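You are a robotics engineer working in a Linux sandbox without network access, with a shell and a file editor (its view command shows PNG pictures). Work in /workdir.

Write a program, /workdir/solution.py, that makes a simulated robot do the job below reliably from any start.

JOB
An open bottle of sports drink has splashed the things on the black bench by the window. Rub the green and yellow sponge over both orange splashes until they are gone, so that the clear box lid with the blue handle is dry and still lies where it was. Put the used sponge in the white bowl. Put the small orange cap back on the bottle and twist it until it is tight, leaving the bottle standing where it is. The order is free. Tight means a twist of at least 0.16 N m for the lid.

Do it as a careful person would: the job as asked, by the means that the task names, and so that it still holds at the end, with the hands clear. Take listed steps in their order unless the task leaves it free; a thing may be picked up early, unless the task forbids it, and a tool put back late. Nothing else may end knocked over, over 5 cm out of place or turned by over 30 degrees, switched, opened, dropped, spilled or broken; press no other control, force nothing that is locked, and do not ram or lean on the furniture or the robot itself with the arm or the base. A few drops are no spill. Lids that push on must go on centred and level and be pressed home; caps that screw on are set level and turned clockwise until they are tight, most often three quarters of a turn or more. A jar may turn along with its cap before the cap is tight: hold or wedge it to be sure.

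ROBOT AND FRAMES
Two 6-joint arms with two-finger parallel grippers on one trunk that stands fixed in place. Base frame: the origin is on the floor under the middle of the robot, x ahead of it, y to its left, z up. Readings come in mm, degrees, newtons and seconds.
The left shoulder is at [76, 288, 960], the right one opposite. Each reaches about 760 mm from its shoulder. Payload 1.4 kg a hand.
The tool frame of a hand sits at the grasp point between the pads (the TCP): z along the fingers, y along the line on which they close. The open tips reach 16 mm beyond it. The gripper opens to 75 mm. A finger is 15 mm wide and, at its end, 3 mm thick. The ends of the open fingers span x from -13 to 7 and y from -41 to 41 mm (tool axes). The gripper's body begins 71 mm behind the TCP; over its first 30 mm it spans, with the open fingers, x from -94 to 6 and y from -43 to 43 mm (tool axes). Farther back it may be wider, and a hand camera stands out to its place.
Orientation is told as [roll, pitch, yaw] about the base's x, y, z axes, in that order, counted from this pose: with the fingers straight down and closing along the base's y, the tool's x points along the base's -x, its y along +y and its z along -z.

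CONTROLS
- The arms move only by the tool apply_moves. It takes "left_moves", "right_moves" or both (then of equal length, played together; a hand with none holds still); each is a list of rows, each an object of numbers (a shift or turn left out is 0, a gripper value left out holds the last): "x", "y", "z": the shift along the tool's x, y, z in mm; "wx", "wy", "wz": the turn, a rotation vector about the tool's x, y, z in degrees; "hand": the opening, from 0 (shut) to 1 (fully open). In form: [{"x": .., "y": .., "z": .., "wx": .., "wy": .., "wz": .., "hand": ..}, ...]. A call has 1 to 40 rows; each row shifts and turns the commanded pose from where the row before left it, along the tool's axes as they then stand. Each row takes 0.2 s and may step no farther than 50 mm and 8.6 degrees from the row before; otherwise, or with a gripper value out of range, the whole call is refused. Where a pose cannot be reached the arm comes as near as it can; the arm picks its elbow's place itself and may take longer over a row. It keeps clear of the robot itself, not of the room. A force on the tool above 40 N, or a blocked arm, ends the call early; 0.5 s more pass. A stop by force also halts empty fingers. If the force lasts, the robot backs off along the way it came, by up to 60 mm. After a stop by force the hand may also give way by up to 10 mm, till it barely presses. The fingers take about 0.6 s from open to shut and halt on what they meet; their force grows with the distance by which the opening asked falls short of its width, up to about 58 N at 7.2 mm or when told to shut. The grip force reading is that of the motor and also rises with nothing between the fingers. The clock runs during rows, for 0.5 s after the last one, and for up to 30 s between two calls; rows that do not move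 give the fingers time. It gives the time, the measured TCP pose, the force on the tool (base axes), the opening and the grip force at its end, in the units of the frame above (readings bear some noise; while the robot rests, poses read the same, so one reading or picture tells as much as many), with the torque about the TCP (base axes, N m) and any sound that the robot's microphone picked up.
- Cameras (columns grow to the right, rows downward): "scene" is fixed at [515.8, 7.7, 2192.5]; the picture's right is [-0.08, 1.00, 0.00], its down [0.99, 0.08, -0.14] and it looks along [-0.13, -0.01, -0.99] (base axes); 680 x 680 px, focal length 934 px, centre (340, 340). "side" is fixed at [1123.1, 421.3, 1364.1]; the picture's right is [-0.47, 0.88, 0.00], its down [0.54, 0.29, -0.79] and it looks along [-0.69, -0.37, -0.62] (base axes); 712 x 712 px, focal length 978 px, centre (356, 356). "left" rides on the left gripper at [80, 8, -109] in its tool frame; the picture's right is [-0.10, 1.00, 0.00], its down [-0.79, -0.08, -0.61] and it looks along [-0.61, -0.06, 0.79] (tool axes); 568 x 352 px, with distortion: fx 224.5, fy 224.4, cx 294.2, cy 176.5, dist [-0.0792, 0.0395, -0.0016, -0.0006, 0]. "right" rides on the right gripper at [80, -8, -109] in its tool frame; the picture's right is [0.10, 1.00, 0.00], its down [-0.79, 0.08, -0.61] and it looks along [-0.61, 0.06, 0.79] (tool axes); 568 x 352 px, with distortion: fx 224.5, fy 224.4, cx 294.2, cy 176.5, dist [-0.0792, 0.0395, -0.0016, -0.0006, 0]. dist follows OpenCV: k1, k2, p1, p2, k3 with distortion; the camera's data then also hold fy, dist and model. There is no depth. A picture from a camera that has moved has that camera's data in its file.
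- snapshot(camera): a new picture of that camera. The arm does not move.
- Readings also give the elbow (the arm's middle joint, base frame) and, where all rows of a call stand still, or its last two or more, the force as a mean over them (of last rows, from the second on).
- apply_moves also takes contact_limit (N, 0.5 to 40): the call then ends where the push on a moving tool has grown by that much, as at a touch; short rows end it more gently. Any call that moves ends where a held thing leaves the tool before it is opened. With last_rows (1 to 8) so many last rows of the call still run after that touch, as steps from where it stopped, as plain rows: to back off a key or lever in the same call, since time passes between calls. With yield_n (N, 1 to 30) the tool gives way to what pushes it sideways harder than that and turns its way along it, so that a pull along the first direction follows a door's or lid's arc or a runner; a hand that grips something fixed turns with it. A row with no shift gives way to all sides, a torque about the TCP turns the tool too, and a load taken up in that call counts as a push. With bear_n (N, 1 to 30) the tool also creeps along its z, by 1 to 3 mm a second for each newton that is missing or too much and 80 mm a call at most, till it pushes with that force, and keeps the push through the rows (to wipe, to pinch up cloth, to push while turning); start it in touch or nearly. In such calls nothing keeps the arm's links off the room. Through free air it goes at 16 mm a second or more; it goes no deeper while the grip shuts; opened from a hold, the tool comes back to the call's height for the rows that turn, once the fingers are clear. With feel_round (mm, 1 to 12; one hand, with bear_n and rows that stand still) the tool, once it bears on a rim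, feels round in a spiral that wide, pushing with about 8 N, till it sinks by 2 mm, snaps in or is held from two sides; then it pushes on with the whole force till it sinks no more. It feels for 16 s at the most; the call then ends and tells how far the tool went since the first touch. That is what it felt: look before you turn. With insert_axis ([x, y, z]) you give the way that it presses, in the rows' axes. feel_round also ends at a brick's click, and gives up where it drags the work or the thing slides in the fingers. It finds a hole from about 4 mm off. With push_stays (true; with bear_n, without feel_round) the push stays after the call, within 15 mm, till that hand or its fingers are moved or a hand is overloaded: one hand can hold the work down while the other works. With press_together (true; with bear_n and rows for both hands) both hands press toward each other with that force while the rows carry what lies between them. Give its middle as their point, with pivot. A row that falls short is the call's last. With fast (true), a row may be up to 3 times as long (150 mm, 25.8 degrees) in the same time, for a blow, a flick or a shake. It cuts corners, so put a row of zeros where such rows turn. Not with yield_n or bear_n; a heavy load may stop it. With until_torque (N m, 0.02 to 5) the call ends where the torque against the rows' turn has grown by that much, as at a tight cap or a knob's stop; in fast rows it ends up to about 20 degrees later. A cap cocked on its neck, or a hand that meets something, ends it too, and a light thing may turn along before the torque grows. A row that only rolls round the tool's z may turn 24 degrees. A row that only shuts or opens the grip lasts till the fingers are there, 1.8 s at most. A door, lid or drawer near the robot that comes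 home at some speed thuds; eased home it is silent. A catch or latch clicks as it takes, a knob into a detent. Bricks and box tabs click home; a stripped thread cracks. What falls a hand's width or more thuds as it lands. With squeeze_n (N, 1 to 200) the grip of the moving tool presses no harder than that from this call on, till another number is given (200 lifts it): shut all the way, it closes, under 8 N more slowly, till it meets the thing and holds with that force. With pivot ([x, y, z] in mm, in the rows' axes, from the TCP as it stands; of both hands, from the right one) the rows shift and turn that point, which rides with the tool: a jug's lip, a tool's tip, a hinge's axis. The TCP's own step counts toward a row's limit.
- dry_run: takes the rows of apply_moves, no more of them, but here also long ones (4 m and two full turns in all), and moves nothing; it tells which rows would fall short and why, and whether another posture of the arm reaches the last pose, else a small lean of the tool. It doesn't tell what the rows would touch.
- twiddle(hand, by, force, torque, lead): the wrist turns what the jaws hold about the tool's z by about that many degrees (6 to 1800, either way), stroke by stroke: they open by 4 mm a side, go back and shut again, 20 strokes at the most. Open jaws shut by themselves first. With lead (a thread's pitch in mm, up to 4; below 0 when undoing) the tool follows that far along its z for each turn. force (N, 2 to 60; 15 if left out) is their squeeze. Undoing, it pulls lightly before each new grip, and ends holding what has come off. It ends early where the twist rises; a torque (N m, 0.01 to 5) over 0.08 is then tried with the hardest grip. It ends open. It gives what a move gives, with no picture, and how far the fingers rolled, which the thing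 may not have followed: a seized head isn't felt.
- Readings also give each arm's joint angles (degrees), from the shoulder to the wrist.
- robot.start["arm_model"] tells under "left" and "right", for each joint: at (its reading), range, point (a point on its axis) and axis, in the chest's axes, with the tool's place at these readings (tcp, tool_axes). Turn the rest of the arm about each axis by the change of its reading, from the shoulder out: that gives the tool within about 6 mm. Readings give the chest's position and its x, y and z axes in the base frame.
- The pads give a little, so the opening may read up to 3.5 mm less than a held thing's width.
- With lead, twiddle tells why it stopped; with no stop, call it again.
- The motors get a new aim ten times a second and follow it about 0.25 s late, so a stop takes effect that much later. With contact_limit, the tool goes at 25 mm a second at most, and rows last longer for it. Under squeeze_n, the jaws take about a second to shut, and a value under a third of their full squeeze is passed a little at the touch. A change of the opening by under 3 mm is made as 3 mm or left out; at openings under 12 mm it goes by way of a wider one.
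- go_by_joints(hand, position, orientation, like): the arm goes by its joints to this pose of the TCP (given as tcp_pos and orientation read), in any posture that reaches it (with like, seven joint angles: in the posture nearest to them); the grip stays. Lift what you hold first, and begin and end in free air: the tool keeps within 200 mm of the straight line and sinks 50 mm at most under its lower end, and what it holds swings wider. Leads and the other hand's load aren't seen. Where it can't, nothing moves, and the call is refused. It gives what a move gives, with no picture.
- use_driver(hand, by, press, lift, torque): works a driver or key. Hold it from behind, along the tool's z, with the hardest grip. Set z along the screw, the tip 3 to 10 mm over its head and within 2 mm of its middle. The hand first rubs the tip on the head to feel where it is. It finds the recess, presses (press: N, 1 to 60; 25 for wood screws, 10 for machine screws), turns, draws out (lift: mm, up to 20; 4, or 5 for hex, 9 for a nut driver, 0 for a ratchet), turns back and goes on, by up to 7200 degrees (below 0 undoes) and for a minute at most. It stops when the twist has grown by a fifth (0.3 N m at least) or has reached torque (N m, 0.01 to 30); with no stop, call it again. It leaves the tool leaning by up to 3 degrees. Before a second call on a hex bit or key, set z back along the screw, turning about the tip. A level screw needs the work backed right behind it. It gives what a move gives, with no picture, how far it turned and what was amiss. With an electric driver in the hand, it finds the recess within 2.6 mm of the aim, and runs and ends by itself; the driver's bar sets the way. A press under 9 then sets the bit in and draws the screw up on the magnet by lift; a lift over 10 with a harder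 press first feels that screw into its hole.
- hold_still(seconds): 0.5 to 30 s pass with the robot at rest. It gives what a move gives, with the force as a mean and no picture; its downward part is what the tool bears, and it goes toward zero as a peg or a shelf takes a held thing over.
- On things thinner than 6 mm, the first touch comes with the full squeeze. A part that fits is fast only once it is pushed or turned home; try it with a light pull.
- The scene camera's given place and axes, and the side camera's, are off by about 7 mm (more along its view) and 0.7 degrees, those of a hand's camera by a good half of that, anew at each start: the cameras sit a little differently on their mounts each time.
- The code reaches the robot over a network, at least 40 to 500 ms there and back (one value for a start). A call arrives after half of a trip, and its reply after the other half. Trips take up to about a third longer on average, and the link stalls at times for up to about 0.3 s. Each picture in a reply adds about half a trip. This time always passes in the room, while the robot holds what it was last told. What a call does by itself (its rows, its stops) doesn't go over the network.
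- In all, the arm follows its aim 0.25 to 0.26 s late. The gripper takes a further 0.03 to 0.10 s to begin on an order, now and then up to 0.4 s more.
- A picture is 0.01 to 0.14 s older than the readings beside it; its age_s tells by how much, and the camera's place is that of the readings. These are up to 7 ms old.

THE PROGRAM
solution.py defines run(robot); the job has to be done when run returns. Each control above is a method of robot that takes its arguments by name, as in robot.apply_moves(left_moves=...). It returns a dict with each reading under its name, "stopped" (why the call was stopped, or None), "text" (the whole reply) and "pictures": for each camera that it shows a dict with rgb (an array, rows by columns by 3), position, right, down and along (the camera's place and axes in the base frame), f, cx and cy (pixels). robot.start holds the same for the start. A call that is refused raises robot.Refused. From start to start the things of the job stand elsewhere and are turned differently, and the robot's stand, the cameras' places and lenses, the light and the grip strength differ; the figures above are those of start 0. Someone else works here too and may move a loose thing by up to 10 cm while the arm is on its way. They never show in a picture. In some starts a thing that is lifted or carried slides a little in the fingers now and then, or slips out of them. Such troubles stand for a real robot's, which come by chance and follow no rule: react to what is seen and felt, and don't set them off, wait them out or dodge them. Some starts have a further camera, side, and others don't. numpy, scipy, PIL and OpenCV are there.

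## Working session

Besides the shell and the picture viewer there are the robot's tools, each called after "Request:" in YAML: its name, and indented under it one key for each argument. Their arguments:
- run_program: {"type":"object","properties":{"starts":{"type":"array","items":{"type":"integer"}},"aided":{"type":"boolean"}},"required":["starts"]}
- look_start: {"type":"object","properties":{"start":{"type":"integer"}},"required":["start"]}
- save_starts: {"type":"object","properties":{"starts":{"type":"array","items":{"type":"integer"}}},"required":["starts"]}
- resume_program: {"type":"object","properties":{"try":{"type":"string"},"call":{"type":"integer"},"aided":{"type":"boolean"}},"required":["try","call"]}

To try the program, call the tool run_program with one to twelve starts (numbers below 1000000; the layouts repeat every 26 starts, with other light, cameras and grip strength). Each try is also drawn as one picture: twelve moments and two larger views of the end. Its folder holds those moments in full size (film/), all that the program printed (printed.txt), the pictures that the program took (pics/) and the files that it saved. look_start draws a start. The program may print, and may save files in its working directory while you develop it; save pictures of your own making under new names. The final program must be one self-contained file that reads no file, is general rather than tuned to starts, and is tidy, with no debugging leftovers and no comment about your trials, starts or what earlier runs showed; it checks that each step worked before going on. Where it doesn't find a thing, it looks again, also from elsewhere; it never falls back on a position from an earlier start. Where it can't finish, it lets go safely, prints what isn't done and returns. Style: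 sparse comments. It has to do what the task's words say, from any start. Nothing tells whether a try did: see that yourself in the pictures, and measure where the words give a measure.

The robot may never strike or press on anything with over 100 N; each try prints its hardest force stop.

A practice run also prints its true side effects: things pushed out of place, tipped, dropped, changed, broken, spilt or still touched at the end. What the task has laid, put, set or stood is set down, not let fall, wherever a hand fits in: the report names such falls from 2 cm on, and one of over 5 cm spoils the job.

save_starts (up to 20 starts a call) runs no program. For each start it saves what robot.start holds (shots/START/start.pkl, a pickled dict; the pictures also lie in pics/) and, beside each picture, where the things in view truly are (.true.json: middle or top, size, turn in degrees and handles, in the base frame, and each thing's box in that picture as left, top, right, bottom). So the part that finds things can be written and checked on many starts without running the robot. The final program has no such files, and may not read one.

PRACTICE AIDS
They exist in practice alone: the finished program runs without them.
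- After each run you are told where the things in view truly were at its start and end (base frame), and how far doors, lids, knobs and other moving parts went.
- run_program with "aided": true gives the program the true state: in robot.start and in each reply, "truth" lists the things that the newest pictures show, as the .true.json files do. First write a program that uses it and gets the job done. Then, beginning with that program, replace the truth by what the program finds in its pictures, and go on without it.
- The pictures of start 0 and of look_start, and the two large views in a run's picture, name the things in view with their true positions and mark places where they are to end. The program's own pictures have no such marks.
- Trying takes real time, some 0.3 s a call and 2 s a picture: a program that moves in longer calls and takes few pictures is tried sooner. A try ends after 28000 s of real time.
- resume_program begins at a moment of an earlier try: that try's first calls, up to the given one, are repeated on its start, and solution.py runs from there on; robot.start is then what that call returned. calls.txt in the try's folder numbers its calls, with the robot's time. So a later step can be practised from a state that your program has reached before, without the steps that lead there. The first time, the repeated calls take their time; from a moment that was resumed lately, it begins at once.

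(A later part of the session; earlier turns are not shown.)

```bash
cd /workdir; ls; ls src dev; wc -l src/*.py; cat dev/b.sh; cat src/a_geo.py src/b_vis.py
```

```text
__pycache__
dev
pics
runs
shots
solution.py
src
start0
dev:
b.sh
base.py
build.sh
cal.pkl
cal.py
cal2.py
cs.sh
dbg.py
e1.py
e10.py
e11.py
e12.py
e13.py
e14.py
e15.py
e2.py
e3.py
e4.py
e5.py
e6.py
e7.py
e8.py
e9.py
kin.py
lay.py
log.txt
m0.png
m1.png
mm.py
mont.py
off.py
sum.py
t1.py
t10.py
t11.py
t12.py
t13.py
t14.py
t15.py
t16.py
t17.py
t18.py
t19.py
t2.py
t20.py
t3.py
t4.py
t5.py
t6.py
t7.py
t8.py
t9.py
tip.py
tip2.py
vis.py

src:
a_geo.py
b_vis.py
c_map.py
d_arm.py
e_room.py
f_see.py
g_cap.py
h_wipe.py
  119 src/a_geo.py
  229 src/b_vis.py
  104 src/c_map.py
  151 src/d_arm.py
   65 src/e_room.py
  143 src/f_see.py
  233 src/g_cap.py
   38 src/h_wipe.py
 1082 total
#!/bin/bash
cd /workdir; dev/build.sh src/a_geo.py dev/dbg.py src/b_vis.py src/c_map.py src/d_arm.py src/e_room.py src/f_see.py "$@"
import cv2
import numpy as np
from scipy.ndimage import gaussian_filter1d, map_coordinates
from scipy.spatial.transform import Rotation

# Lengths in mm, angles in degrees, forces in N; a pose is a 4x4 matrix in the base frame.
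BENCH = 440.0
UP = np.array([0.0, 0.0, 1.0])
FINGERS_DOWN = np.diag([-1.0, 1.0, -1.0])
ARM_ROOT = {"left": np.array([60.0, 300.0, 960.0]), "right": np.array([60.0, -300.0, 960.0])}
UPPER_ARM, FOREARM, WRIST_LINK, SHOULDER_OFFSET = 264.0, 252.2, 73.9, 20.0
WRIST_IN_TOOL = np.array([-44.0, 0.0, -166.4])
FULL_OPENING = 75.0


def unit(v):
    return v / (np.linalg.norm(v, axis=-1, keepdims=True) + 1e-12)


def wrap(angle, period=360.0):
    return (angle + period / 2) % period - period / 2


def rot(vector):
    return Rotation.from_rotvec(np.asarray(vector, float), degrees=True).as_matrix()


def rotvec(matrix):
    return Rotation.from_matrix(matrix).as_rotvec(degrees=True)


def pose(position=(0, 0, 0), matrix=None):
    T = np.eye(4)
    T[:3, 3] = position
    if matrix is not None:
        T[:3, :3] = matrix
    return T


def inverse(T):
    return pose(-T[:3, :3].T @ T[:3, 3], T[:3, :3].T)


def apply(T, points):
    return np.asarray(points, float) @ T[:3, :3].T + T[:3, 3]


def shifted(T, shift):
    return pose(T[:3, 3] + shift, T[:3, :3])


def nudged(T, twist):
    """T turned about its own origin by twist[:3] and shifted by twist[3:], in base axes."""
    return pose(T[:3, 3] + twist[3:], rot(twist[:3]) @ T[:3, :3])


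def twist_between(A, B):
    return np.r_[rotvec(B[:3, :3] @ A[:3, :3].T), B[:3, 3] - A[:3, 3]]


def heading(T):
    return np.degrees(np.arctan2(T[1, 0], T[0, 0]))


def bearing(hand, point):
    x, y = point[:2] - ARM_ROOT[hand][:2]
    return np.degrees(np.arctan2(y, x))


def lean(yaw, tilt):
    """Tool axes with the fingers leaning by tilt from straight down toward the bearing yaw."""
    return rot([0, 0, yaw]) @ rot([0, -tilt, 0]) @ FINGERS_DOWN


class Posture:
    """The arm's joints for a tool pose."""

    def __init__(self, hand, T):
        x, _, z = T[:3, :3].T
        root, wrist = ARM_ROOT[hand], apply(T, WRIST_IN_TOOL)
        out = unit((wrist - root) * [1, 1, 0])
        side = np.array([-out[1], out[0], 0.0])
        link = unit(z - (z @ side) * side)
        shoulder, knuckle = root + SHOULDER_OFFSET * out, wrist - WRIST_LINK * link
        span = knuckle - shoulder
        self.stretch = np.linalg.norm(span)
        cosine = (self.stretch ** 2 - UPPER_ARM ** 2 - FOREARM ** 2) / (2 * UPPER_ARM * FOREARM)
        bend = np.arccos(np.clip(cosine, -1, 1))
        rise = np.arctan2(span[2], span @ out) + np.arctan2(
            FOREARM * np.sin(bend), UPPER_ARM + FOREARM * np.cos(bend))
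        elbow = shoulder + UPPER_ARM * (np.cos(rise) * out + np.sin(rise) * UP)
        swing = np.cross(side, link)
        pitch = np.arctan2(link @ out, link[2]) % (2 * np.pi)
        self.joints = np.degrees([
            np.arctan2(out[1], out[0]), np.pi / 2 - rise, bend, pitch - np.pi / 2 + rise - bend,
            np.arcsin(z @ side), np.arctan2(x @ np.cross(z, swing), x @ swing)]) + [0, 0, 13.7, -13.7, 0, 0]
        self.axes = np.array([UP, side, side, side, -swing, z])
        self.points = np.array([root, shoulder, elbow, knuckle, wrist, wrist])
        self.T, self.tcp = T, T[:3, 3]

    def jacobian(self):
        return np.vstack([self.axes.T, np.radians(np.cross(self.axes, self.tcp - self.points)).T])

    def bent(self, angles):
        """The tool's pose after the joints have turned by these angles."""
        T = self.T
        for axis, point, angle in list(zip(self.axes, self.points, angles))[::-1]:
            T = pose(point, rot(axis * angle)) @ pose(-point) @ T
        return T

    def torques(self, force, point):
        """What each joint gives, in N m, for the tool to push with this force at this point."""
        return (np.cross(self.axes, point - self.points) @ force) / 1000

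    def reachable(self, stretch=508.0, roll=110.0):
        q = np.abs(self.joints)
        return self.stretch < stretch and q[2] < 165 and q[3] < 82 and q[4] < 75 and q[5] < roll


def circle(radius, z, n=48):
    a = (np.arange(n) + 0.5) * 2 * np.pi / n
    return np.c_[radius * np.cos(a), radius * np.sin(a), np.full(n, float(z))]


def turned(*profile):
    return np.vstack([circle(radius, z) for radius, z in profile])


def slab(length, width, corner, *heights):
    c = turned(*[(corner, z) for z in heights])
    return c + np.sign(c) * [length / 2 - corner, width / 2 - corner, 0]


def finger_end(side, opening):
    corners = np.array([[4.3, 0, 15.8], [4.3, 2.6, 15.8], [-8, 0, 15.8], [-8, 2.6, 15.8],
                        [4.6, 0, 2], [4.6, 6.0, 2], [-12, 0, 2], [-12, 6.0, 2]])
    return (corners + [0, opening / 2, 0]) * [1, side, 1]


def finger_hull(side, opening):
    corners = np.array([[6, 0, -71], [6, 28, -71], [-80, 0, -71], [-80, 28, -71]])
    return np.vstack([finger_end(side, opening), (corners + [0, opening / 2, 0]) * [1, side, 1]])


CAP_HEIGHT, CAP_RADIUS = 13.0, 15.7
RING_HEIGHT, BOTTLE_HEIGHT, BOTTLE_RADIUS = 200.0, 213.0, 32.0
SPONGE_SIZE = np.array([90.0, 60.0, 32.0])
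BOWL_RADIUS, BOWL_HEIGHT = 84.0, 46.0
LID_HEIGHT = 13.0

# For each thing: the convex parts whose outlines show, as (colour, points, samples).
PARTS = {
    "bowl": [("white", turned((BOWL_RADIUS, BOWL_HEIGHT), (76, 30), (66, 15), (46, 0)), 60)],
    "sponge": [("green", slab(90, 60, 6, 26, 32), 48)],
    "cap": [("orange", turned((CAP_RADIUS, 0.9), (CAP_RADIUS, 10.9), (CAP_RADIUS - 1.2, 12.1)), 40)],
    "bottle": [("orange", turned((16, RING_HEIGHT - 1.5), (16, RING_HEIGHT + 1.5)), 40)],
    "lid": [("blue", slab(55, 110, 1, 15, 21) + [3, 0, 0], 40), ("grey", slab(212, 336, 34, 0, 10), 60)],
}
TURNS = {"sponge": np.arange(0, 180, 10), "lid": np.arange(0, 360, 10)}


def stencil(name, x, y):
    """How the thing looks from above: (height, colour, picture)."""
    r = np.hypot(x, y)
    if name == "bowl":
        return BOWL_HEIGHT, "white", r < BOWL_RADIUS
    if name == "sponge":
        return SPONGE_SIZE[2], "green", (abs(x) < 45) & (abs(y) < 30)
    if name == "cap":
        return CAP_HEIGHT / 2, "orange", r < CAP_RADIUS
    if name == "bottle":
        return RING_HEIGHT, "orange", np.exp(-((r - 14.8) / 2.2) ** 2)
    return 20.0, "blue", (abs(x - 3) < 27.5) & (abs(y) < 55) & ((x > 16) | (abs(y) > 41))


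STENCIL_SIZE = {"bowl": (100, 4.0), "sponge": (66, 3.0), "cap": (27, 1.5), "bottle": (23, 1.0), "lid": (72, 3.0)}


class View:
    """A picture; T is the camera's pose, and for a hand camera `reading` is the tool's as read."""

    def __init__(self, name, picture, reading=None, opening=None):
        self.name, self.reading, self.opening = name, reading, opening
        self.rgb = np.asarray(picture["rgb"], np.float32)
        self.size = np.array(self.rgb.shape[1::-1])
        u, _, vt = np.linalg.svd(np.array([picture["right"], picture["down"], picture["along"]], float).T)
        self.given = self.T = pose(picture["position"], u @ vt)
        self.f = float(picture["f"])
        self.K = np.array([[self.f, 0, picture["cx"] - 0.5], [0, picture.get("fy", self.f), picture["cy"] - 0.5],
                           [0, 0, 1]])
        self.dist = np.array(picture.get("dist", np.zeros(5)), float)
        self.clear = np.ones(self.rgb.shape[:2], np.uint8)
        r, g, b = cv2.GaussianBlur(self.rgb, (0, 0), 0.6).transpose(2, 0, 1)
        self.colour = {"white": np.minimum(np.minimum(r, g), b), "green": np.minimum(g - r, g - b), "blue": b - r,
                       "orange": r - g, "grey": (r + g + b) / 3, "dark": -r}

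    def project(self, points):
        C = apply(inverse(self.T), points)
        depth = np.maximum(C[..., 2], 1e-3)
        x, y = C[..., 0] / depth, C[..., 1] / depth
        r = np.minimum(x * x + y * y, 6.0)
        k1, k2, p1, p2, k3 = self.dist
        gain = 1 + r * (k1 + r * (k2 + r * k3))
        xy = np.stack([x * gain + 2 * p1 * x * y + p2 * (r + 2 * x * x),
                       y * gain + p1 * (r + 2 * y * y) + 2 * p2 * x * y], -1)
        return np.clip(xy * np.diag(self.K)[:2] + self.K[:2, 2], -1e4, 1e4)

    def rays(self, pixels):
        """Directions in the camera's own axes."""
        xy = cv2.undistortPointsIter(np.asarray(pixels, float).reshape(-1, 1, 2), self.K, self.dist, None, None,
                                     (3, 30, 1e-6)).reshape(-1, 2)
        return unit(np.c_[xy, np.ones(len(xy))])

    def sees(self, points):
        uv = self.project(points)
        return map_coordinates(self.clear, [uv[..., 1], uv[..., 0]], order=0) > 0

    def hide(self, points, margin=3):
        """Mark the pixels behind a convex body as blocked."""
        rim = self.outline(points, 60)[0]
        if len(rim):
            blocked = np.zeros_like(self.clear)
            cv2.fillPoly(blocked, [np.round(self.project(rim)).astype(np.int32)], 1)
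            self.clear &= 1 - cv2.dilate(blocked, np.ones((2 * margin + 1,) * 2, np.uint8))

    def sample(self, image, points):
        uv = self.project(points).astype(np.float32)
        return cv2.remap(image, uv[..., 0], uv[..., 1], cv2.INTER_LINEAR)

    def outline(self, points, count):
        """Points spread along the silhouette of a convex body, and its outward normals in the picture."""
        C = apply(inverse(self.T), points)
        points, C = points[C[:, 2] > 10], C[C[:, 2] > 10]
        if len(points) < 4:
            return np.zeros((0, 3)), np.zeros((0, 2))
        xy = (C[:, :2] / C[:, 2:]).astype(np.float32)
        hull = cv2.convexHull(xy, returnPoints=False)[:, 0]
        hull = np.r_[hull, hull[0]]
        length = np.r_[0, np.cumsum(np.linalg.norm(np.diff(xy[hull], axis=0), axis=1))]
        at = (np.arange(count) + 0.5) / count * length[-1]
        k = np.searchsorted(length, at) - 1
        a, b = points[hull[k]], points[hull[k + 1]]
        rim = a + ((at - length[k]) / (length[k + 1] - length[k]))[:, None] * (b - a)
        along = unit(self.project(rim + 0.01 * (b - a)) - self.project(rim))
        return rim, np.c_[along[:, 1], -along[:, 0]]

    def edges(self, colour, rim, normals, reach):
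        """For each rim point the steepest fall of the colour near it, as a plane through the camera."""
        uv, steps = self.project(rim), np.arange(-reach - 2, reach + 2.01, 0.25)
        line = uv[:, None] + steps[None, :, None] * normals[:, None]
        where = [line[..., 1], line[..., 0]]
        visible = map_coordinates(self.clear, where, order=0).all(1)
        profile = map_coordinates(self.colour[colour], where, order=1, mode="nearest")
        fall = -4 * gaussian_filter1d(profile, 3, axis=1, order=1, mode="nearest")
        k, i = np.argmax(fall[:, 8:-8], 1) + 8, np.arange(len(uv))
        a, b, c = fall[i, k - 1], fall[i, k], fall[i, k + 1]
        typical = np.percentile(b[visible], 75) if visible.any() else 0
        found = visible & (b > max(2.0, 0.3 * typical)) & (b >= a) & (b >= c)
        edge = uv + (steps[k] + 0.125 * (a - c) / np.minimum(a - 2 * b + c, -1e-9))[:, None] * normals
        edge[~found] = self.size / 2
        ray = self.rays(edge)
        plane = unit(np.cross(ray, self.rays(edge + normals[:, ::-1] * [-1, 1]) - ray))
        outward = self.rays(edge + normals) - ray
        return plane / ((plane * outward).sum(1, keepdims=True) + 1e-12), found, visible


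class Sight:
    """Edges of one thing in one view: its own points, and the planes in which they were seen."""

    def __init__(self, view, parts, T, reach, keep=None):
        self.view, self.parts, self.keep = view, parts, keep
        points, planes, self.visible, self.total = [np.zeros((0, 3))], [np.zeros((0, 3))], 0, 0
        for colour, body, count in parts:
            rim, normals = view.outline(apply(T, body), count)
            if keep is not None and len(rim):
                wanted = keep(rim)
                rim, normals = rim[wanted], normals[wanted]
            self.total += len(rim)
            if len(rim):
                plane, found, visible = view.edges(colour, rim, normals, reach)
                points.append(apply(inverse(T), rim[found]))
                planes.append(plane[found])
                self.visible += visible.sum()
        self.points, self.planes = np.vstack(points), np.vstack(planes)

    def misfit(self, T):
        """Pixels by which the outline at T lies outside the edges, and their slope for a twist of T."""
        points = apply(T, self.points)
        ray = points - self.view.T[:3, 3]
        slope = self.planes @ self.view.T[:3, :3].T / np.linalg.norm(ray, axis=1, keepdims=True)
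        return (slope * ray).sum(1), np.c_[np.radians(np.cross(points - T[:3, 3], slope)), slope]


NARROW, WIDE = (6, 4, 2.5, 2, 1.5), (12, 8, 4, 2.5, 2, 1.5)


def flat(spread):
    """The spread of a thing that can only slide."""
    return np.array([0, 0, 0, spread, spread, 0.0])


def match(view, parts, T, spread, reaches=NARROW, keep=None):
    """Fit a thing's pose to its edges; spread is how far each part of the twist may be off."""
    twist, prior = np.zeros(6), np.diag(1 / np.maximum(spread, 1e-3) ** 2)
    for reach in reaches:
        sight = Sight(view, parts, nudged(T, twist), reach, keep)
        for _ in range(4):
            error, slope = sight.misfit(nudged(T, twist))
            weight = 1 / (1 + (error / max(0.5, reach / 3)) ** 2) / 0.7 ** 2
            twist = twist - np.linalg.solve(slope.T * weight @ slope + prior,
                                            slope.T @ (weight * error) + prior @ twist)
    sight.T = nudged(T, twist)
    sight.good = int((abs(sight.misfit(sight.T)[0]) < 0.9).sum())
    sight.quality = sight.good / max(sight.visible, 0.4 * sight.total, 1)
    return sight


def candidates(view, name, zone, count=3):
    """Places where a thing's stencil matches the picture spread out at the thing's height."""
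    half, step = STENCIL_SIZE[name]
    height, colour, _ = stencil(name, 0.0, 0.0)
    x0, x1, y0, y1 = zone
    X, Y = np.meshgrid(np.arange(x0 - half, x1 + half, step), np.arange(y0 - half, y1 + half, step), indexing="ij")
    grid = np.stack([X, Y, np.full_like(X, BENCH + height)], -1)
    tone = view.colour[colour] if colour == "white" else view.colour[colour] / (view.colour["grey"] + 30) * 150
    plan = view.sample(np.maximum(tone, 0) * view.clear, grid)
    offsets = np.arange(-int(half / step), int(half / step) + 1) * step
    x, y = np.meshgrid(offsets, offsets, indexing="ij")
    turns = TURNS.get(name, [0])
    scores = []
    for turn in turns:
        c, s = np.cos(np.radians(turn)), np.sin(np.radians(turn))
        shape = stencil(name, c * x + s * y, c * y - s * x)[2].astype(np.float32)
        shape -= shape.mean()
        contrast = cv2.matchTemplate(plan, shape, cv2.TM_CCORR) / (shape ** 2).sum()
        likeness = np.maximum(cv2.matchTemplate(plan, shape, cv2.TM_CCOEFF_NORMED), 0)
        scores.append(likeness * np.clip(contrast / 25, 0, 1))
    score, best = np.max(scores, 0), np.argmax(scores, 0)
    found = []
    for _ in range(count):
        i, j = np.unravel_index(np.argmax(score), score.shape)
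        if score[i, j] > 0.3:
            place = [X[i, j] - offsets[0], Y[i, j] - offsets[0], BENCH]
            found.append((float(score[i, j]), pose(place, rot([0, 0, turns[best[i, j]]]))))
        cv2.circle(score, (int(j), int(i)), int(half / step), 0, -1)
    return found
```

```bash
cd /workdir; cat src/c_map.py src/d_arm.py
```

```text
class Unknown:
    """Some numbers to be estimated, with the spread that they are expected to have about zero."""

    def __init__(self, spread):
        self.spread = np.array(spread, float)
        self.value = np.zeros(len(self.spread))


class Place(Unknown):
    """Where a thing stands for as long as nobody moves it."""

    def __init__(self, T):
        super().__init__([0.01, 0.01, 30, 100, 100, 0.4])
        self.first = pose([T[0, 3], T[1, 3], BENCH], rot([0, 0, heading(T)]))

    @property
    def T(self):
        return nudged(self.first, self.value)


class Survey:
    """Bundle adjustment of the things' places, the joints' zero errors and the cameras' mounts."""

    def __init__(self):
        self.joints = {hand: Unknown([1.0, 1.5, 2.5, 3.5, 2.0, 3.0, 0.7, 0.7, 0.7]) for hand in ARM_ROOT}
        self.mounts = {hand: Unknown([0.3, 0.3, 0.3, 3.5, 3.0, 4.0]) for hand in ARM_ROOT}
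        self.mounts["scene"] = Unknown([0.5, 0.5, 0.5, 5, 5, 10])
        self.places, self.sights, self.views = {}, [], []

    @staticmethod
    def error_slope(hand, reading):
        """How the tool's true pose follows the joints' zero errors and their sag under the arm's weight."""
        posture = Posture(hand, reading)
        J = posture.jacobian()
        out = np.cross(posture.axes[1], UP)
        overhang = (apply(reading, [-44, 0, -110]) - posture.points[1:4]) @ out
        return np.c_[J, J[:, 1:4] * (overhang - [400, 200, 0]) / 200]

    def true_pose(self, hand, reading):
        return nudged(reading, self.error_slope(hand, reading) @ self.joints[hand].value)

    def add_view(self, view):
        if view.reading is None:
            view.slack = Unknown([0.01] * 6)
        else:
            view.slack = Unknown([0.15, 0.15, 0.15, 0.8, 0.8, 0.8])
            view.slope = self.error_slope(view.name, view.reading)
        self.views.append(view)
        self.aim(view)

    def aim(self, view):
        mount = self.mounts[view.name].value
        view.T = view.given @ pose(mount[3:], rot(mount[:3]))
        if view.reading is not None:
            view.tool = nudged(view.reading, view.slope @ self.joints[view.name].value + view.slack.value)
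            view.T = view.tool @ inverse(view.reading) @ view.T

    def add_sight(self, sight, place):
        """place None stands for the fingers of the view's own hand."""
        sight.place, sight.blur = place, Unknown([0.3])
        self.sights.append(sight)

    def terms(self, sight):
        """A sight's misfit in pixels and its slope for each unknown."""
        view = sight.view
        T = view.tool if sight.place is None else sight.place.T
        error, slope = sight.misfit(T)

        def about(point):
            return np.c_[slope[:, :3] + np.radians(np.cross(T[:3, 3] - point, slope[:, 3:])), slope[:, 3:]]

        camera_axes = np.kron(np.eye(2), view.T[:3, :3])
        slopes = [(self.mounts[view.name], -about(view.T[:3, 3]) @ camera_axes),
                  (sight.blur, np.ones((len(error), 1)))]
        if sight.place is not None:
            slopes.append((sight.place, slope))
            if view.reading is not None:
                by_tool = -about(view.tool[:3, 3])
                slopes += [(view.slack, by_tool), (self.joints[view.name], by_tool @ view.slope)]
        return error + sight.blur.value, slopes

    def solve(self, tolerances=(3, 1.5, 0.7, 0.7)):
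        for tolerance in tolerances:
            terms = [self.terms(sight) for sight in self.sights]
            unknowns = list(dict.fromkeys(unknown for _, slopes in terms for unknown, _ in slopes))
            if not unknowns:
                return
            ends = np.cumsum([len(unknown.value) for unknown in unknowns])
            index = {unknown: np.arange(end - len(unknown.value), end) for unknown, end in zip(unknowns, ends)}
            prior = 1 / np.concatenate([unknown.spread for unknown in unknowns]) ** 2
            normal, pull = np.diag(prior), prior * np.concatenate([unknown.value for unknown in unknowns])
            for error, slopes in terms:
                at = np.concatenate([index[unknown] for unknown, _ in slopes])
                slope = np.hstack([part for _, part in slopes])
                weight = 1 / (1 + (error / tolerance) ** 2) / 0.8 ** 2
                normal[np.ix_(at, at)] += slope.T * weight @ slope
                pull[at] += slope.T @ (weight * error)
            step = np.linalg.solve(normal, pull)
            for unknown in unknowns:
                unknown.value = unknown.value - step[index[unknown]]
            for view in self.views:
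                self.aim(view)


CRUISE = 770.0
JOINT_PLAY = np.array([0.13, 0.7, 0.33, 0.22, 0.22, 0.22])
JOINT_STIFFNESS = np.radians([80.0, 80.0, 80.0, 10.0, 10.0, 10.0])
ROW_KEYS = "x", "y", "z", "wx", "wy", "wz"


class Trouble(Exception):
    """A step did not work out."""


def line(A, B, step=30.0, turn=5.0):
    """Poses from A to B, easing out toward the end."""
    twist = twist_between(A, B)
    count = int(np.ceil(max(np.linalg.norm(twist[3:]) / step, np.linalg.norm(twist[:3]) / turn, 1e-3)))
    shares = np.cumsum([1.0] * count + ([0.6, 0.3, 0.1] if count > 1 else [0.3]))
    return [nudged(A, twist * share / shares[-1]) for share in shares]


class Arm:
    """Moves one arm in true poses, allowing for its reading errors and for the friction in its joints."""

    def __init__(self, robot, hand, survey):
        self.robot, self.hand, self.survey = robot, hand, survey
        self.note(robot.start)
        self.command = self.reading
        self.mount = inverse(self.reading) @ View(hand, robot.start["pictures"][hand]).given
        self.last_view, self.bend = None, np.zeros(6)

    def note(self, reply):
        self.reply = reply
        turn = Rotation.from_euler("xyz", reply[self.hand + "_orientation"], degrees=True).as_matrix()
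        self.reading = pose(reply[self.hand + "_tcp_pos"], turn @ FINGERS_DOWN)
        self.opening = reply[self.hand + "_opening"]
        self.force = np.array(reply[self.hand + "_contact_force"])
        self.torque = np.array(reply[self.hand + "_wrist_torque"])

    def true(self, reading):
        T = self.survey.true_pose(self.hand, reading)
        if self.last_view is None:
            return T
        away = np.linalg.norm(twist_between(self.last_view.reading, reading) * [3, 3, 3, 1, 1, 1])
        return nudged(T, self.last_view.slack.value * np.exp(-(away / 120) ** 2))

    @property
    def T(self):
        return self.true(self.reading)

    def as_read(self, T):
        reading = T
        for _ in range(4):
            reading = nudged(reading, twist_between(self.true(reading), T))
        return reading

    def joints(self, reading):
        return Posture(self.hand, reading).joints

    def reaches(self, T, stretch=500.0, roll=110.0):
        return Posture(self.hand, self.as_read(T)).reachable(stretch, roll)

    def send(self, commands, opening=None, **options):
        rows = []
        for command in commands:
            start, twist = self.command, twist_between(self.command, command)
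            parts = int(max(np.linalg.norm(twist[:3]) / 8.5, np.linalg.norm(twist[3:]) / 49)) + 1
            for part in range(1, parts + 1):
                before, self.command = self.command, nudged(start, twist * part / parts)
                step = inverse(before) @ self.command
                rows.append(dict(zip(ROW_KEYS, map(float, np.r_[step[:3, 3], rotvec(step[:3, :3])]))))
        if opening is not None:
            rows[0]["hand"] = float(np.clip(opening / FULL_OPENING, 0, 1))
        for k in range(0, len(rows), 40):
            reply = self.robot.apply_moves(**{self.hand + "_moves": rows[k:k + 40]}, **options)
            self.note(reply)
            stopped = reply["stopped"] or next((key for key in reply if "out of reach" in key), None)
            if stopped:
                self.relax()
                raise Trouble(stopped)

    def relax(self):
        """Command the pose that the arm is in, so that the command is known again."""
        self.command, self.bend = self.reading, np.zeros(6)
        self.note(self.robot.go_by_joints(
            hand=self.hand, position=self.reply[self.hand + "_tcp_pos"],
            orientation=self.reply[self.hand + "_orientation"], like=self.reply[self.hand + "_joint angles"]))

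    def follow(self, readings, play=JOINT_PLAY, force=(0, 0, 0), point=(0, 0, 0), afresh=False, **options):
        """Lead each joint by its play, so that it arrives in spite of its friction, and by its share of a
        force to be exerted at a point of the tool. Joints that stay keep their aim, unless afresh."""
        at = self.joints(self.reading)
        aim = at if afresh else self.joints(self.command) - self.bend
        commands, bend = [], self.bend
        for k, reading in enumerate(readings):
            posture, T = Posture(self.hand, reading), self.true(reading)
            moving = abs(posture.joints - at) > 0.04
            aim = np.where(moving, posture.joints + play * np.sign(posture.joints - at), aim)
            at = np.where(moving, posture.joints, at)
            wanted = Posture(self.hand, T).torques(force, apply(T, point)) / JOINT_STIFFNESS
            self.bend = bend + (wanted - bend) * min(1, (k + 1) / min(4, len(readings)))
            commands.append(posture.bent(aim + self.bend - posture.joints))
        self.send(commands, **options)

    def move(self, T, step=30.0, **options):
        self.follow(line(self.reading, self.as_read(T), step), **options)

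    def travel(self, T, **options):
        """Straight up, across above everything on the bench, and straight down."""
        if self.T[2, 3] < CRUISE - 15:
            self.move(shifted(self.T, [0, 0, CRUISE - self.T[2, 3]]))
        top = shifted(T, [0, 0, max(0.0, CRUISE - T[2, 3])])
        if abs(self.joints(self.reading)[5] - self.joints(top)[5]) > 130:
            halfway = (self.T[:3, 3] + top[:3, 3]) / 2
            self.move(pose(halfway, lean(bearing(self.hand, halfway), 15)))
        self.move(top, **options)
        if T[2, 3] < CRUISE:
            self.move(T)

    def settle(self, T, tolerance=1.2, tries=3):
        """Creep to T, pulling a little harder on the joints that stick."""
        goal, play = self.as_read(T), JOINT_PLAY
        for _ in range(tries):
            off = twist_between(self.reading, goal)
            if np.linalg.norm(off[3:]) < tolerance and np.linalg.norm(off[:3]) < tolerance:
                return True
            before = self.joints(self.reading)
            self.follow(line(self.reading, goal, 3.0, 1.0), play)
            wanted, moved = self.joints(goal) - before, self.joints(self.reading) - before
            play = np.where((abs(wanted) > 0.06) & (abs(moved) < 0.4 * abs(wanted)), play + 0.1, JOINT_PLAY)
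        return False

    def feel_down(self, T, push=2.5, point=(0, 0, 0), steps=6):
        """Sink along the plumb line through T till the tool rests on something."""
        for step in range(steps):
            before = self.T[2, 3]
            self.follow([self.as_read(shifted(T, (before - 1 - T[2, 3]) * UP))] * 3, force=-push * UP, point=point)
            P('   feel', np.round(self.T[:3, 3] - T[:3, 3], 1))
            if step and before - self.T[2, 3] < 0.5:
                return
        raise Trouble("the hand met nothing where it should have")

    def grip(self, opening, **options):
        self.send([self.command], opening, **options)

    def look(self):
        picture = self.robot.snapshot(camera=self.hand)["pictures"][self.hand]
        view = View(self.hand, picture, self.reading, self.opening)
        view.given = self.reading @ self.mount
        self.survey.add_view(view)
        self.last_view = view
        return view
```

```bash
cd /workdir; cat src/e_room.py src/f_see.py src/h_wipe.py
```

```text
def hand_spheres(hand, opening):
    """Rows of centre and radius that cover the hand, in the tool frame."""
    spheres = []
    for side in (-1, 1):
        y = side * opening / 2
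        for share in np.linspace(0, 1, 7):
            z, radius = 13 - 84 * share, 3 + 7 * share
            for x in np.linspace(2 - 6 * share, -6 - 68 * share, 5):
                spheres.append([x, y + side * (radius - 1), z, radius])
    spheres += [[x, y, -88, 18] for x in (-10, -33, -55, -78) for y in (-32, 0, 32)]
    spheres += [[-44, 0, z, 36] for z in (-115, -140, -166)]
    camera = np.array([88, 8 if hand == "left" else -8, -119])
    spheres += [[*camera, 22]] + [[*(camera + ([-20, 0, -100] - camera) * share), 10] for share in (0.25, 0.45, 0.65)]
    return np.array(spheres, float)


def arm_spheres(hand, T, opening):
    spheres = hand_spheres(hand, opening)
    joints = Posture(hand, T).points
    links = np.vstack([np.linspace(joints[2], joints[3], 5), joints[3:5]])
    return np.vstack([apply(T, spheres[:, :3]), links]), np.r_[spheres[:, 3], np.full(len(links), 40.0)]


def box_distance(points, half):
    outside = abs(points) - half
    return np.linalg.norm(np.maximum(outside, 0), axis=1) + np.minimum(outside.max(1), 0)


def distance_to(name, points):
    """Rough distance from points in a thing's frame to the thing."""
    r, z = np.hypot(points[:, 0], points[:, 1]), points[:, 2]
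    if name == "bottle":
        width = np.interp(z, [145, 190], [BOTTLE_RADIUS, 17])
        return box_distance(np.c_[r - width + 32, z], [32, BOTTLE_HEIGHT + 3])
    if name == "bowl":
        return box_distance(np.c_[r, z], [BOWL_RADIUS + 1, BOWL_HEIGHT + 1])
    if name == "sponge":
        return box_distance(points, SPONGE_SIZE * [0.5, 0.5, 1])
    if name == "cap":
        return box_distance(np.c_[r, z], [CAP_RADIUS, CAP_HEIGHT])
    return box_distance(points, [106, 168, 21])


def clearance(hand, T, opening, things):
    """The least gap between the arm at T and the things, given as poses by name."""
    centres, radii = arm_spheres(hand, T, opening)
    raised = (centres - T[:3, 3]) @ T[:3, 2] < -60
    gap = (centres[raised, 2] - radii[raised]).min() - BENCH
    for name, place in things.items():
        gap = min(gap, (distance_to(name, apply(inverse(place), centres)) - radii).min())
    return gap


def straddle(thing, yaw, tilt, clear=2.0):
    """The tool pose that has the pads beside a thing's middle and the fingertips just clear of the bench."""
    R = lean(yaw, tilt)
    pad = R @ [-2.5, 0, 10.8]
    return pose(thing[:3, 3] + [-pad[0], -pad[1], clear - (finger_end(1, 0) @ R[2]).min()], R)


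def room_above(hand, T, opening, things):
    """The least gap for the arm on its way down to T."""
    return min(clearance(hand, shifted(T, height * UP), opening, things) for height in (0, 30, 60, 100, 150, 200))


BENCH_ZONE = (260, 700, -480, 480)
PERIOD = {"sponge": 180.0, "lid": 360.0}
HELD_WIDTH = {"cap": (27, 34), "sponge": (25, 68)}


class Lookout:
    """Finds the things in pictures and keeps the survey up to date."""

    def __init__(self, robot):
        self.robot, self.survey = robot, Survey()
        self.arms = {hand: Arm(robot, hand, self.survey) for hand in ARM_ROOT}
        self.held = {}

    def where(self, name):
        return self.survey.places[name].T

    def things(self, *names):
        return {name: self.where(name) for name in names if name in self.survey.places}

    def picture(self, arm, margin=3, held=True):
        view = arm.look()
        for side in (-1, 1):
            view.hide(apply(view.tool, finger_hull(side, view.opening)), margin)
        if held and arm.hand in self.held:
            name, grip = self.held[arm.hand]
            view.hide(apply(view.tool @ grip, PARTS[name][0][1]), 2)
        return view

    def measure_fingers(self, arm):
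        view = arm.look()
        parts = [("dark", finger_end(side, view.opening), 40) for side in (-1, 1)]

        def tips(rim):
            own = apply(inverse(view.tool), rim)
            return (own[:, 2] > 4) & (own[:, 0] > -6)

        sight = match(view, parts, view.tool, np.array([0, 0, 0, 4, 4, 4]), (8, 6, 4, 2.5, 2, 1.5), tips)
        P('fingers', arm.hand, view.opening, sight.quality, sight.good)
        if sight.quality > 0.6:
            self.survey.add_sight(sight, None)
            self.survey.solve()

    def find(self, view, name, tolerance):
        """The best sight of a thing in the view, and whether it is where it was."""
        place = self.survey.places.get(name)
        if place is not None:
            sight = match(view, PARTS[name], place.T, np.array([1, 1, 3, 3, 3, 3.0]))
            P('    pred', name, round(sight.quality, 2), sight.good, sight.visible, np.round(twist_between(place.T, sight.T), 1))
            if sight.quality > 0.6 and tolerance < 30:
                return sight, True
        best = None
        for score, guess in candidates(view, name, BENCH_ZONE, 2):
            sight = match(view, PARTS[name], guess, np.array([2, 2, 8, 10, 10, 10.0]))
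            stayed = place is not None and np.linalg.norm((guess - place.T)[:2, 3]) < tolerance
            merit = score * sight.quality + 0.15 * stayed
            P('    cand', name, round(score, 2), round(sight.quality, 2), np.round(guess[:2, 3]), stayed)
            if merit > 0.5 and (best is None or merit > best[0]):
                best = merit, sight, stayed
        return best[1:] if best else (None, False)

    def observe(self, view, names):
        practised = len({s.view for s in self.survey.sights if s.view.name == view.name and s.place}) >= 3
        seen = []
        for name in names:
            sight, stayed = self.find(view, name, 15 if practised else 80)
            if sight is None:
                continue
            if not stayed:
                P('  NEW PLACE', name, np.round(sight.T[:3, 3]))
                self.survey.places[name] = Place(sight.T)
            turn = heading(sight.T) - heading(self.where(name))
            if name in PERIOD:
                turn -= wrap(turn, PERIOD[name])
            sight.points = sight.points @ rot([0, 0, turn]).T
            self.survey.add_sight(sight, self.survey.places[name])
            seen.append(name)
        self.survey.solve()
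        return seen

    def look(self, arm, *names):
        return self.observe(self.picture(arm), names or PARTS)

    def look_from_above(self):
        view = View("scene", self.robot.snapshot(camera="scene")["pictures"]["scene"])
        self.survey.add_view(view)
        return self.observe(view, PARTS)

    def approach(self, arm, goal, name, opening=None):
        """Come down toward goal(the thing's pose) in stages, making sure at each that nothing has been moved."""
        before = dict(self.survey.places)
        for height in (100, 30):
            T = shifted(goal(self.where(name)), height * UP)
            if height > 50:
                arm.travel(T, opening=opening)
            else:
                arm.move(T)
            seen = self.look(arm, *before)
            if self.survey.places != before or height < 50 and name not in seen:
                raise Trouble("things are not where they were")

    def pick(self, arm, name, yaw, tilt, opening, squeeze, clear=2.0, along=0.0):
        """The fingertips first touch the bench: the camera's height then tells how far off the thing is."""
        def facing(thing):
            turn = yaw + (wrap(heading(thing) - yaw, PERIOD[name]) if name in PERIOD else 0)
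            return pose(thing[:3, 3], rot([0, 0, turn]))

        def goal(thing, clear=clear):
            return straddle(facing(thing) @ pose([along, 0, 0]), heading(facing(thing)), tilt, clear)

        self.approach(arm, goal, name, opening)
        thing = self.where(name)
        arm.move(goal(thing, 2.0), step=5)
        arm.feel_down(goal(thing, 2.0))
        view = self.picture(arm)
        bench = apply(view.tool, finger_end(1, 0))[:, 2].min()
        spread = flat(8) + [0, 0, 3 * (name in PERIOD), 0, 0, 0]
        sight = match(view, PARTS[name], shifted(thing, (bench - BENCH) * UP), spread, WIDE)
        P('  pick', round(sight.quality, 2), np.round(twist_between(thing, sight.T), 1))
        if sight.quality < 0.4:
            raise Trouble(f"the {name} is not where it was")
        arm.move(goal(sight.T, clear + 1), step=3)
        arm.settle(goal(sight.T), 1.5)
        arm.grip(0, squeeze_n=squeeze)
        view = self.picture(arm, 1)
        self.held[arm.hand] = name, inverse(view.tool) @ facing(match(view, PARTS[name], sight.T, spread * 0.4).T)
        P('  grip', np.round((self.held[arm.hand][1] - inverse(goal(sight.T)) @ sight.T)[:3, 3], 1), arm.opening)
        self.check_hold(arm)
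        arm.move(shifted(arm.T, 20 * UP), step=8)
        return self.held[arm.hand][1]

    def check_hold(self, arm):
        name = self.held[arm.hand][0]
        if not HELD_WIDTH[name][0] < arm.opening < HELD_WIDTH[name][1]:
            del self.held[arm.hand]
            raise Trouble(f"the {name} is not in the fingers")

    def release(self, arm, opening):
        """Let go of what the hand holds, note where it lies now, and rise."""
        name, grip = self.held.pop(arm.hand)
        self.survey.places[name] = Place(arm.T @ grip)
        arm.follow([arm.reading] * 2, afresh=True)
        arm.grip(opening)
        arm.move(shifted(arm.T, 40 * UP), step=8)
SPONGE_SQUEEZE, TIPS_ABOVE_SOLE = 15.0, 11.0
LID_FACE, LANE = 10.0, 108.0


class Wiper:
    """Wipes the lid with the left hand and brings the sponge to the bowl."""

    def __init__(self, lookout):
        self.see, self.arm = lookout, lookout.arms["left"]

    def grasps(self, arm, sponge):
        """Rows of merit, yaw, tilt, place along the sponge, and the sponge's pose in the tool."""
        things = self.see.things("bottle", "bowl", "lid")
        for yaw in heading(sponge) + np.array([0, 180]):
            frame = pose(sponge[:3, 3], rot([0, 0, yaw]))
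            for tilt in range(0, 46, 5):
                for along in (0, -12):
                    T = straddle(frame @ pose([along, 0, 0]), yaw, tilt, TIPS_ABOVE_SOLE)
                    if arm.reaches(shifted(T, -TIPS_ABOVE_SOLE * UP), 505):
                        gap = room_above(arm.hand, shifted(T, -TIPS_ABOVE_SOLE * UP), FULL_OPENING, things)
                        if gap > 2:
                            yield min(gap, 15) - 0.3 * abs(tilt - 15) + 0.3 * along, yaw, tilt, along, inverse(T) @ frame

    def into_bowl(self, arm, grip):
        """The sponge's pose in the bowl's frame that the arm reaches best, or None."""
        bowl, things = self.see.where("bowl"), self.see.things("bottle", "lid")
        toward = bearing(arm.hand, bowl[:3, 3])
        for short in (0, 6, 12):
            for swing in sorted(range(-90, 91, 15), key=abs):
                spot = pose(bowl[:3, 3], rot([0, 0, toward])) @ pose([-short, 0, 4], rot([0, 0, swing]))
                T = spot @ inverse(grip)
                if arm.reaches(T, 505) and room_above(arm.hand, T, FULL_OPENING, things) > 5:
                    return inverse(bowl) @ spot

    def lane(self, x, y):
        """The sponge's pose on the lid, pointing away from the robot."""
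        lid = self.see.where("lid")
        return pose(apply(lid, [x, y, LID_FACE]), rot([0, 0, wrap(heading(lid), 180)]))
```

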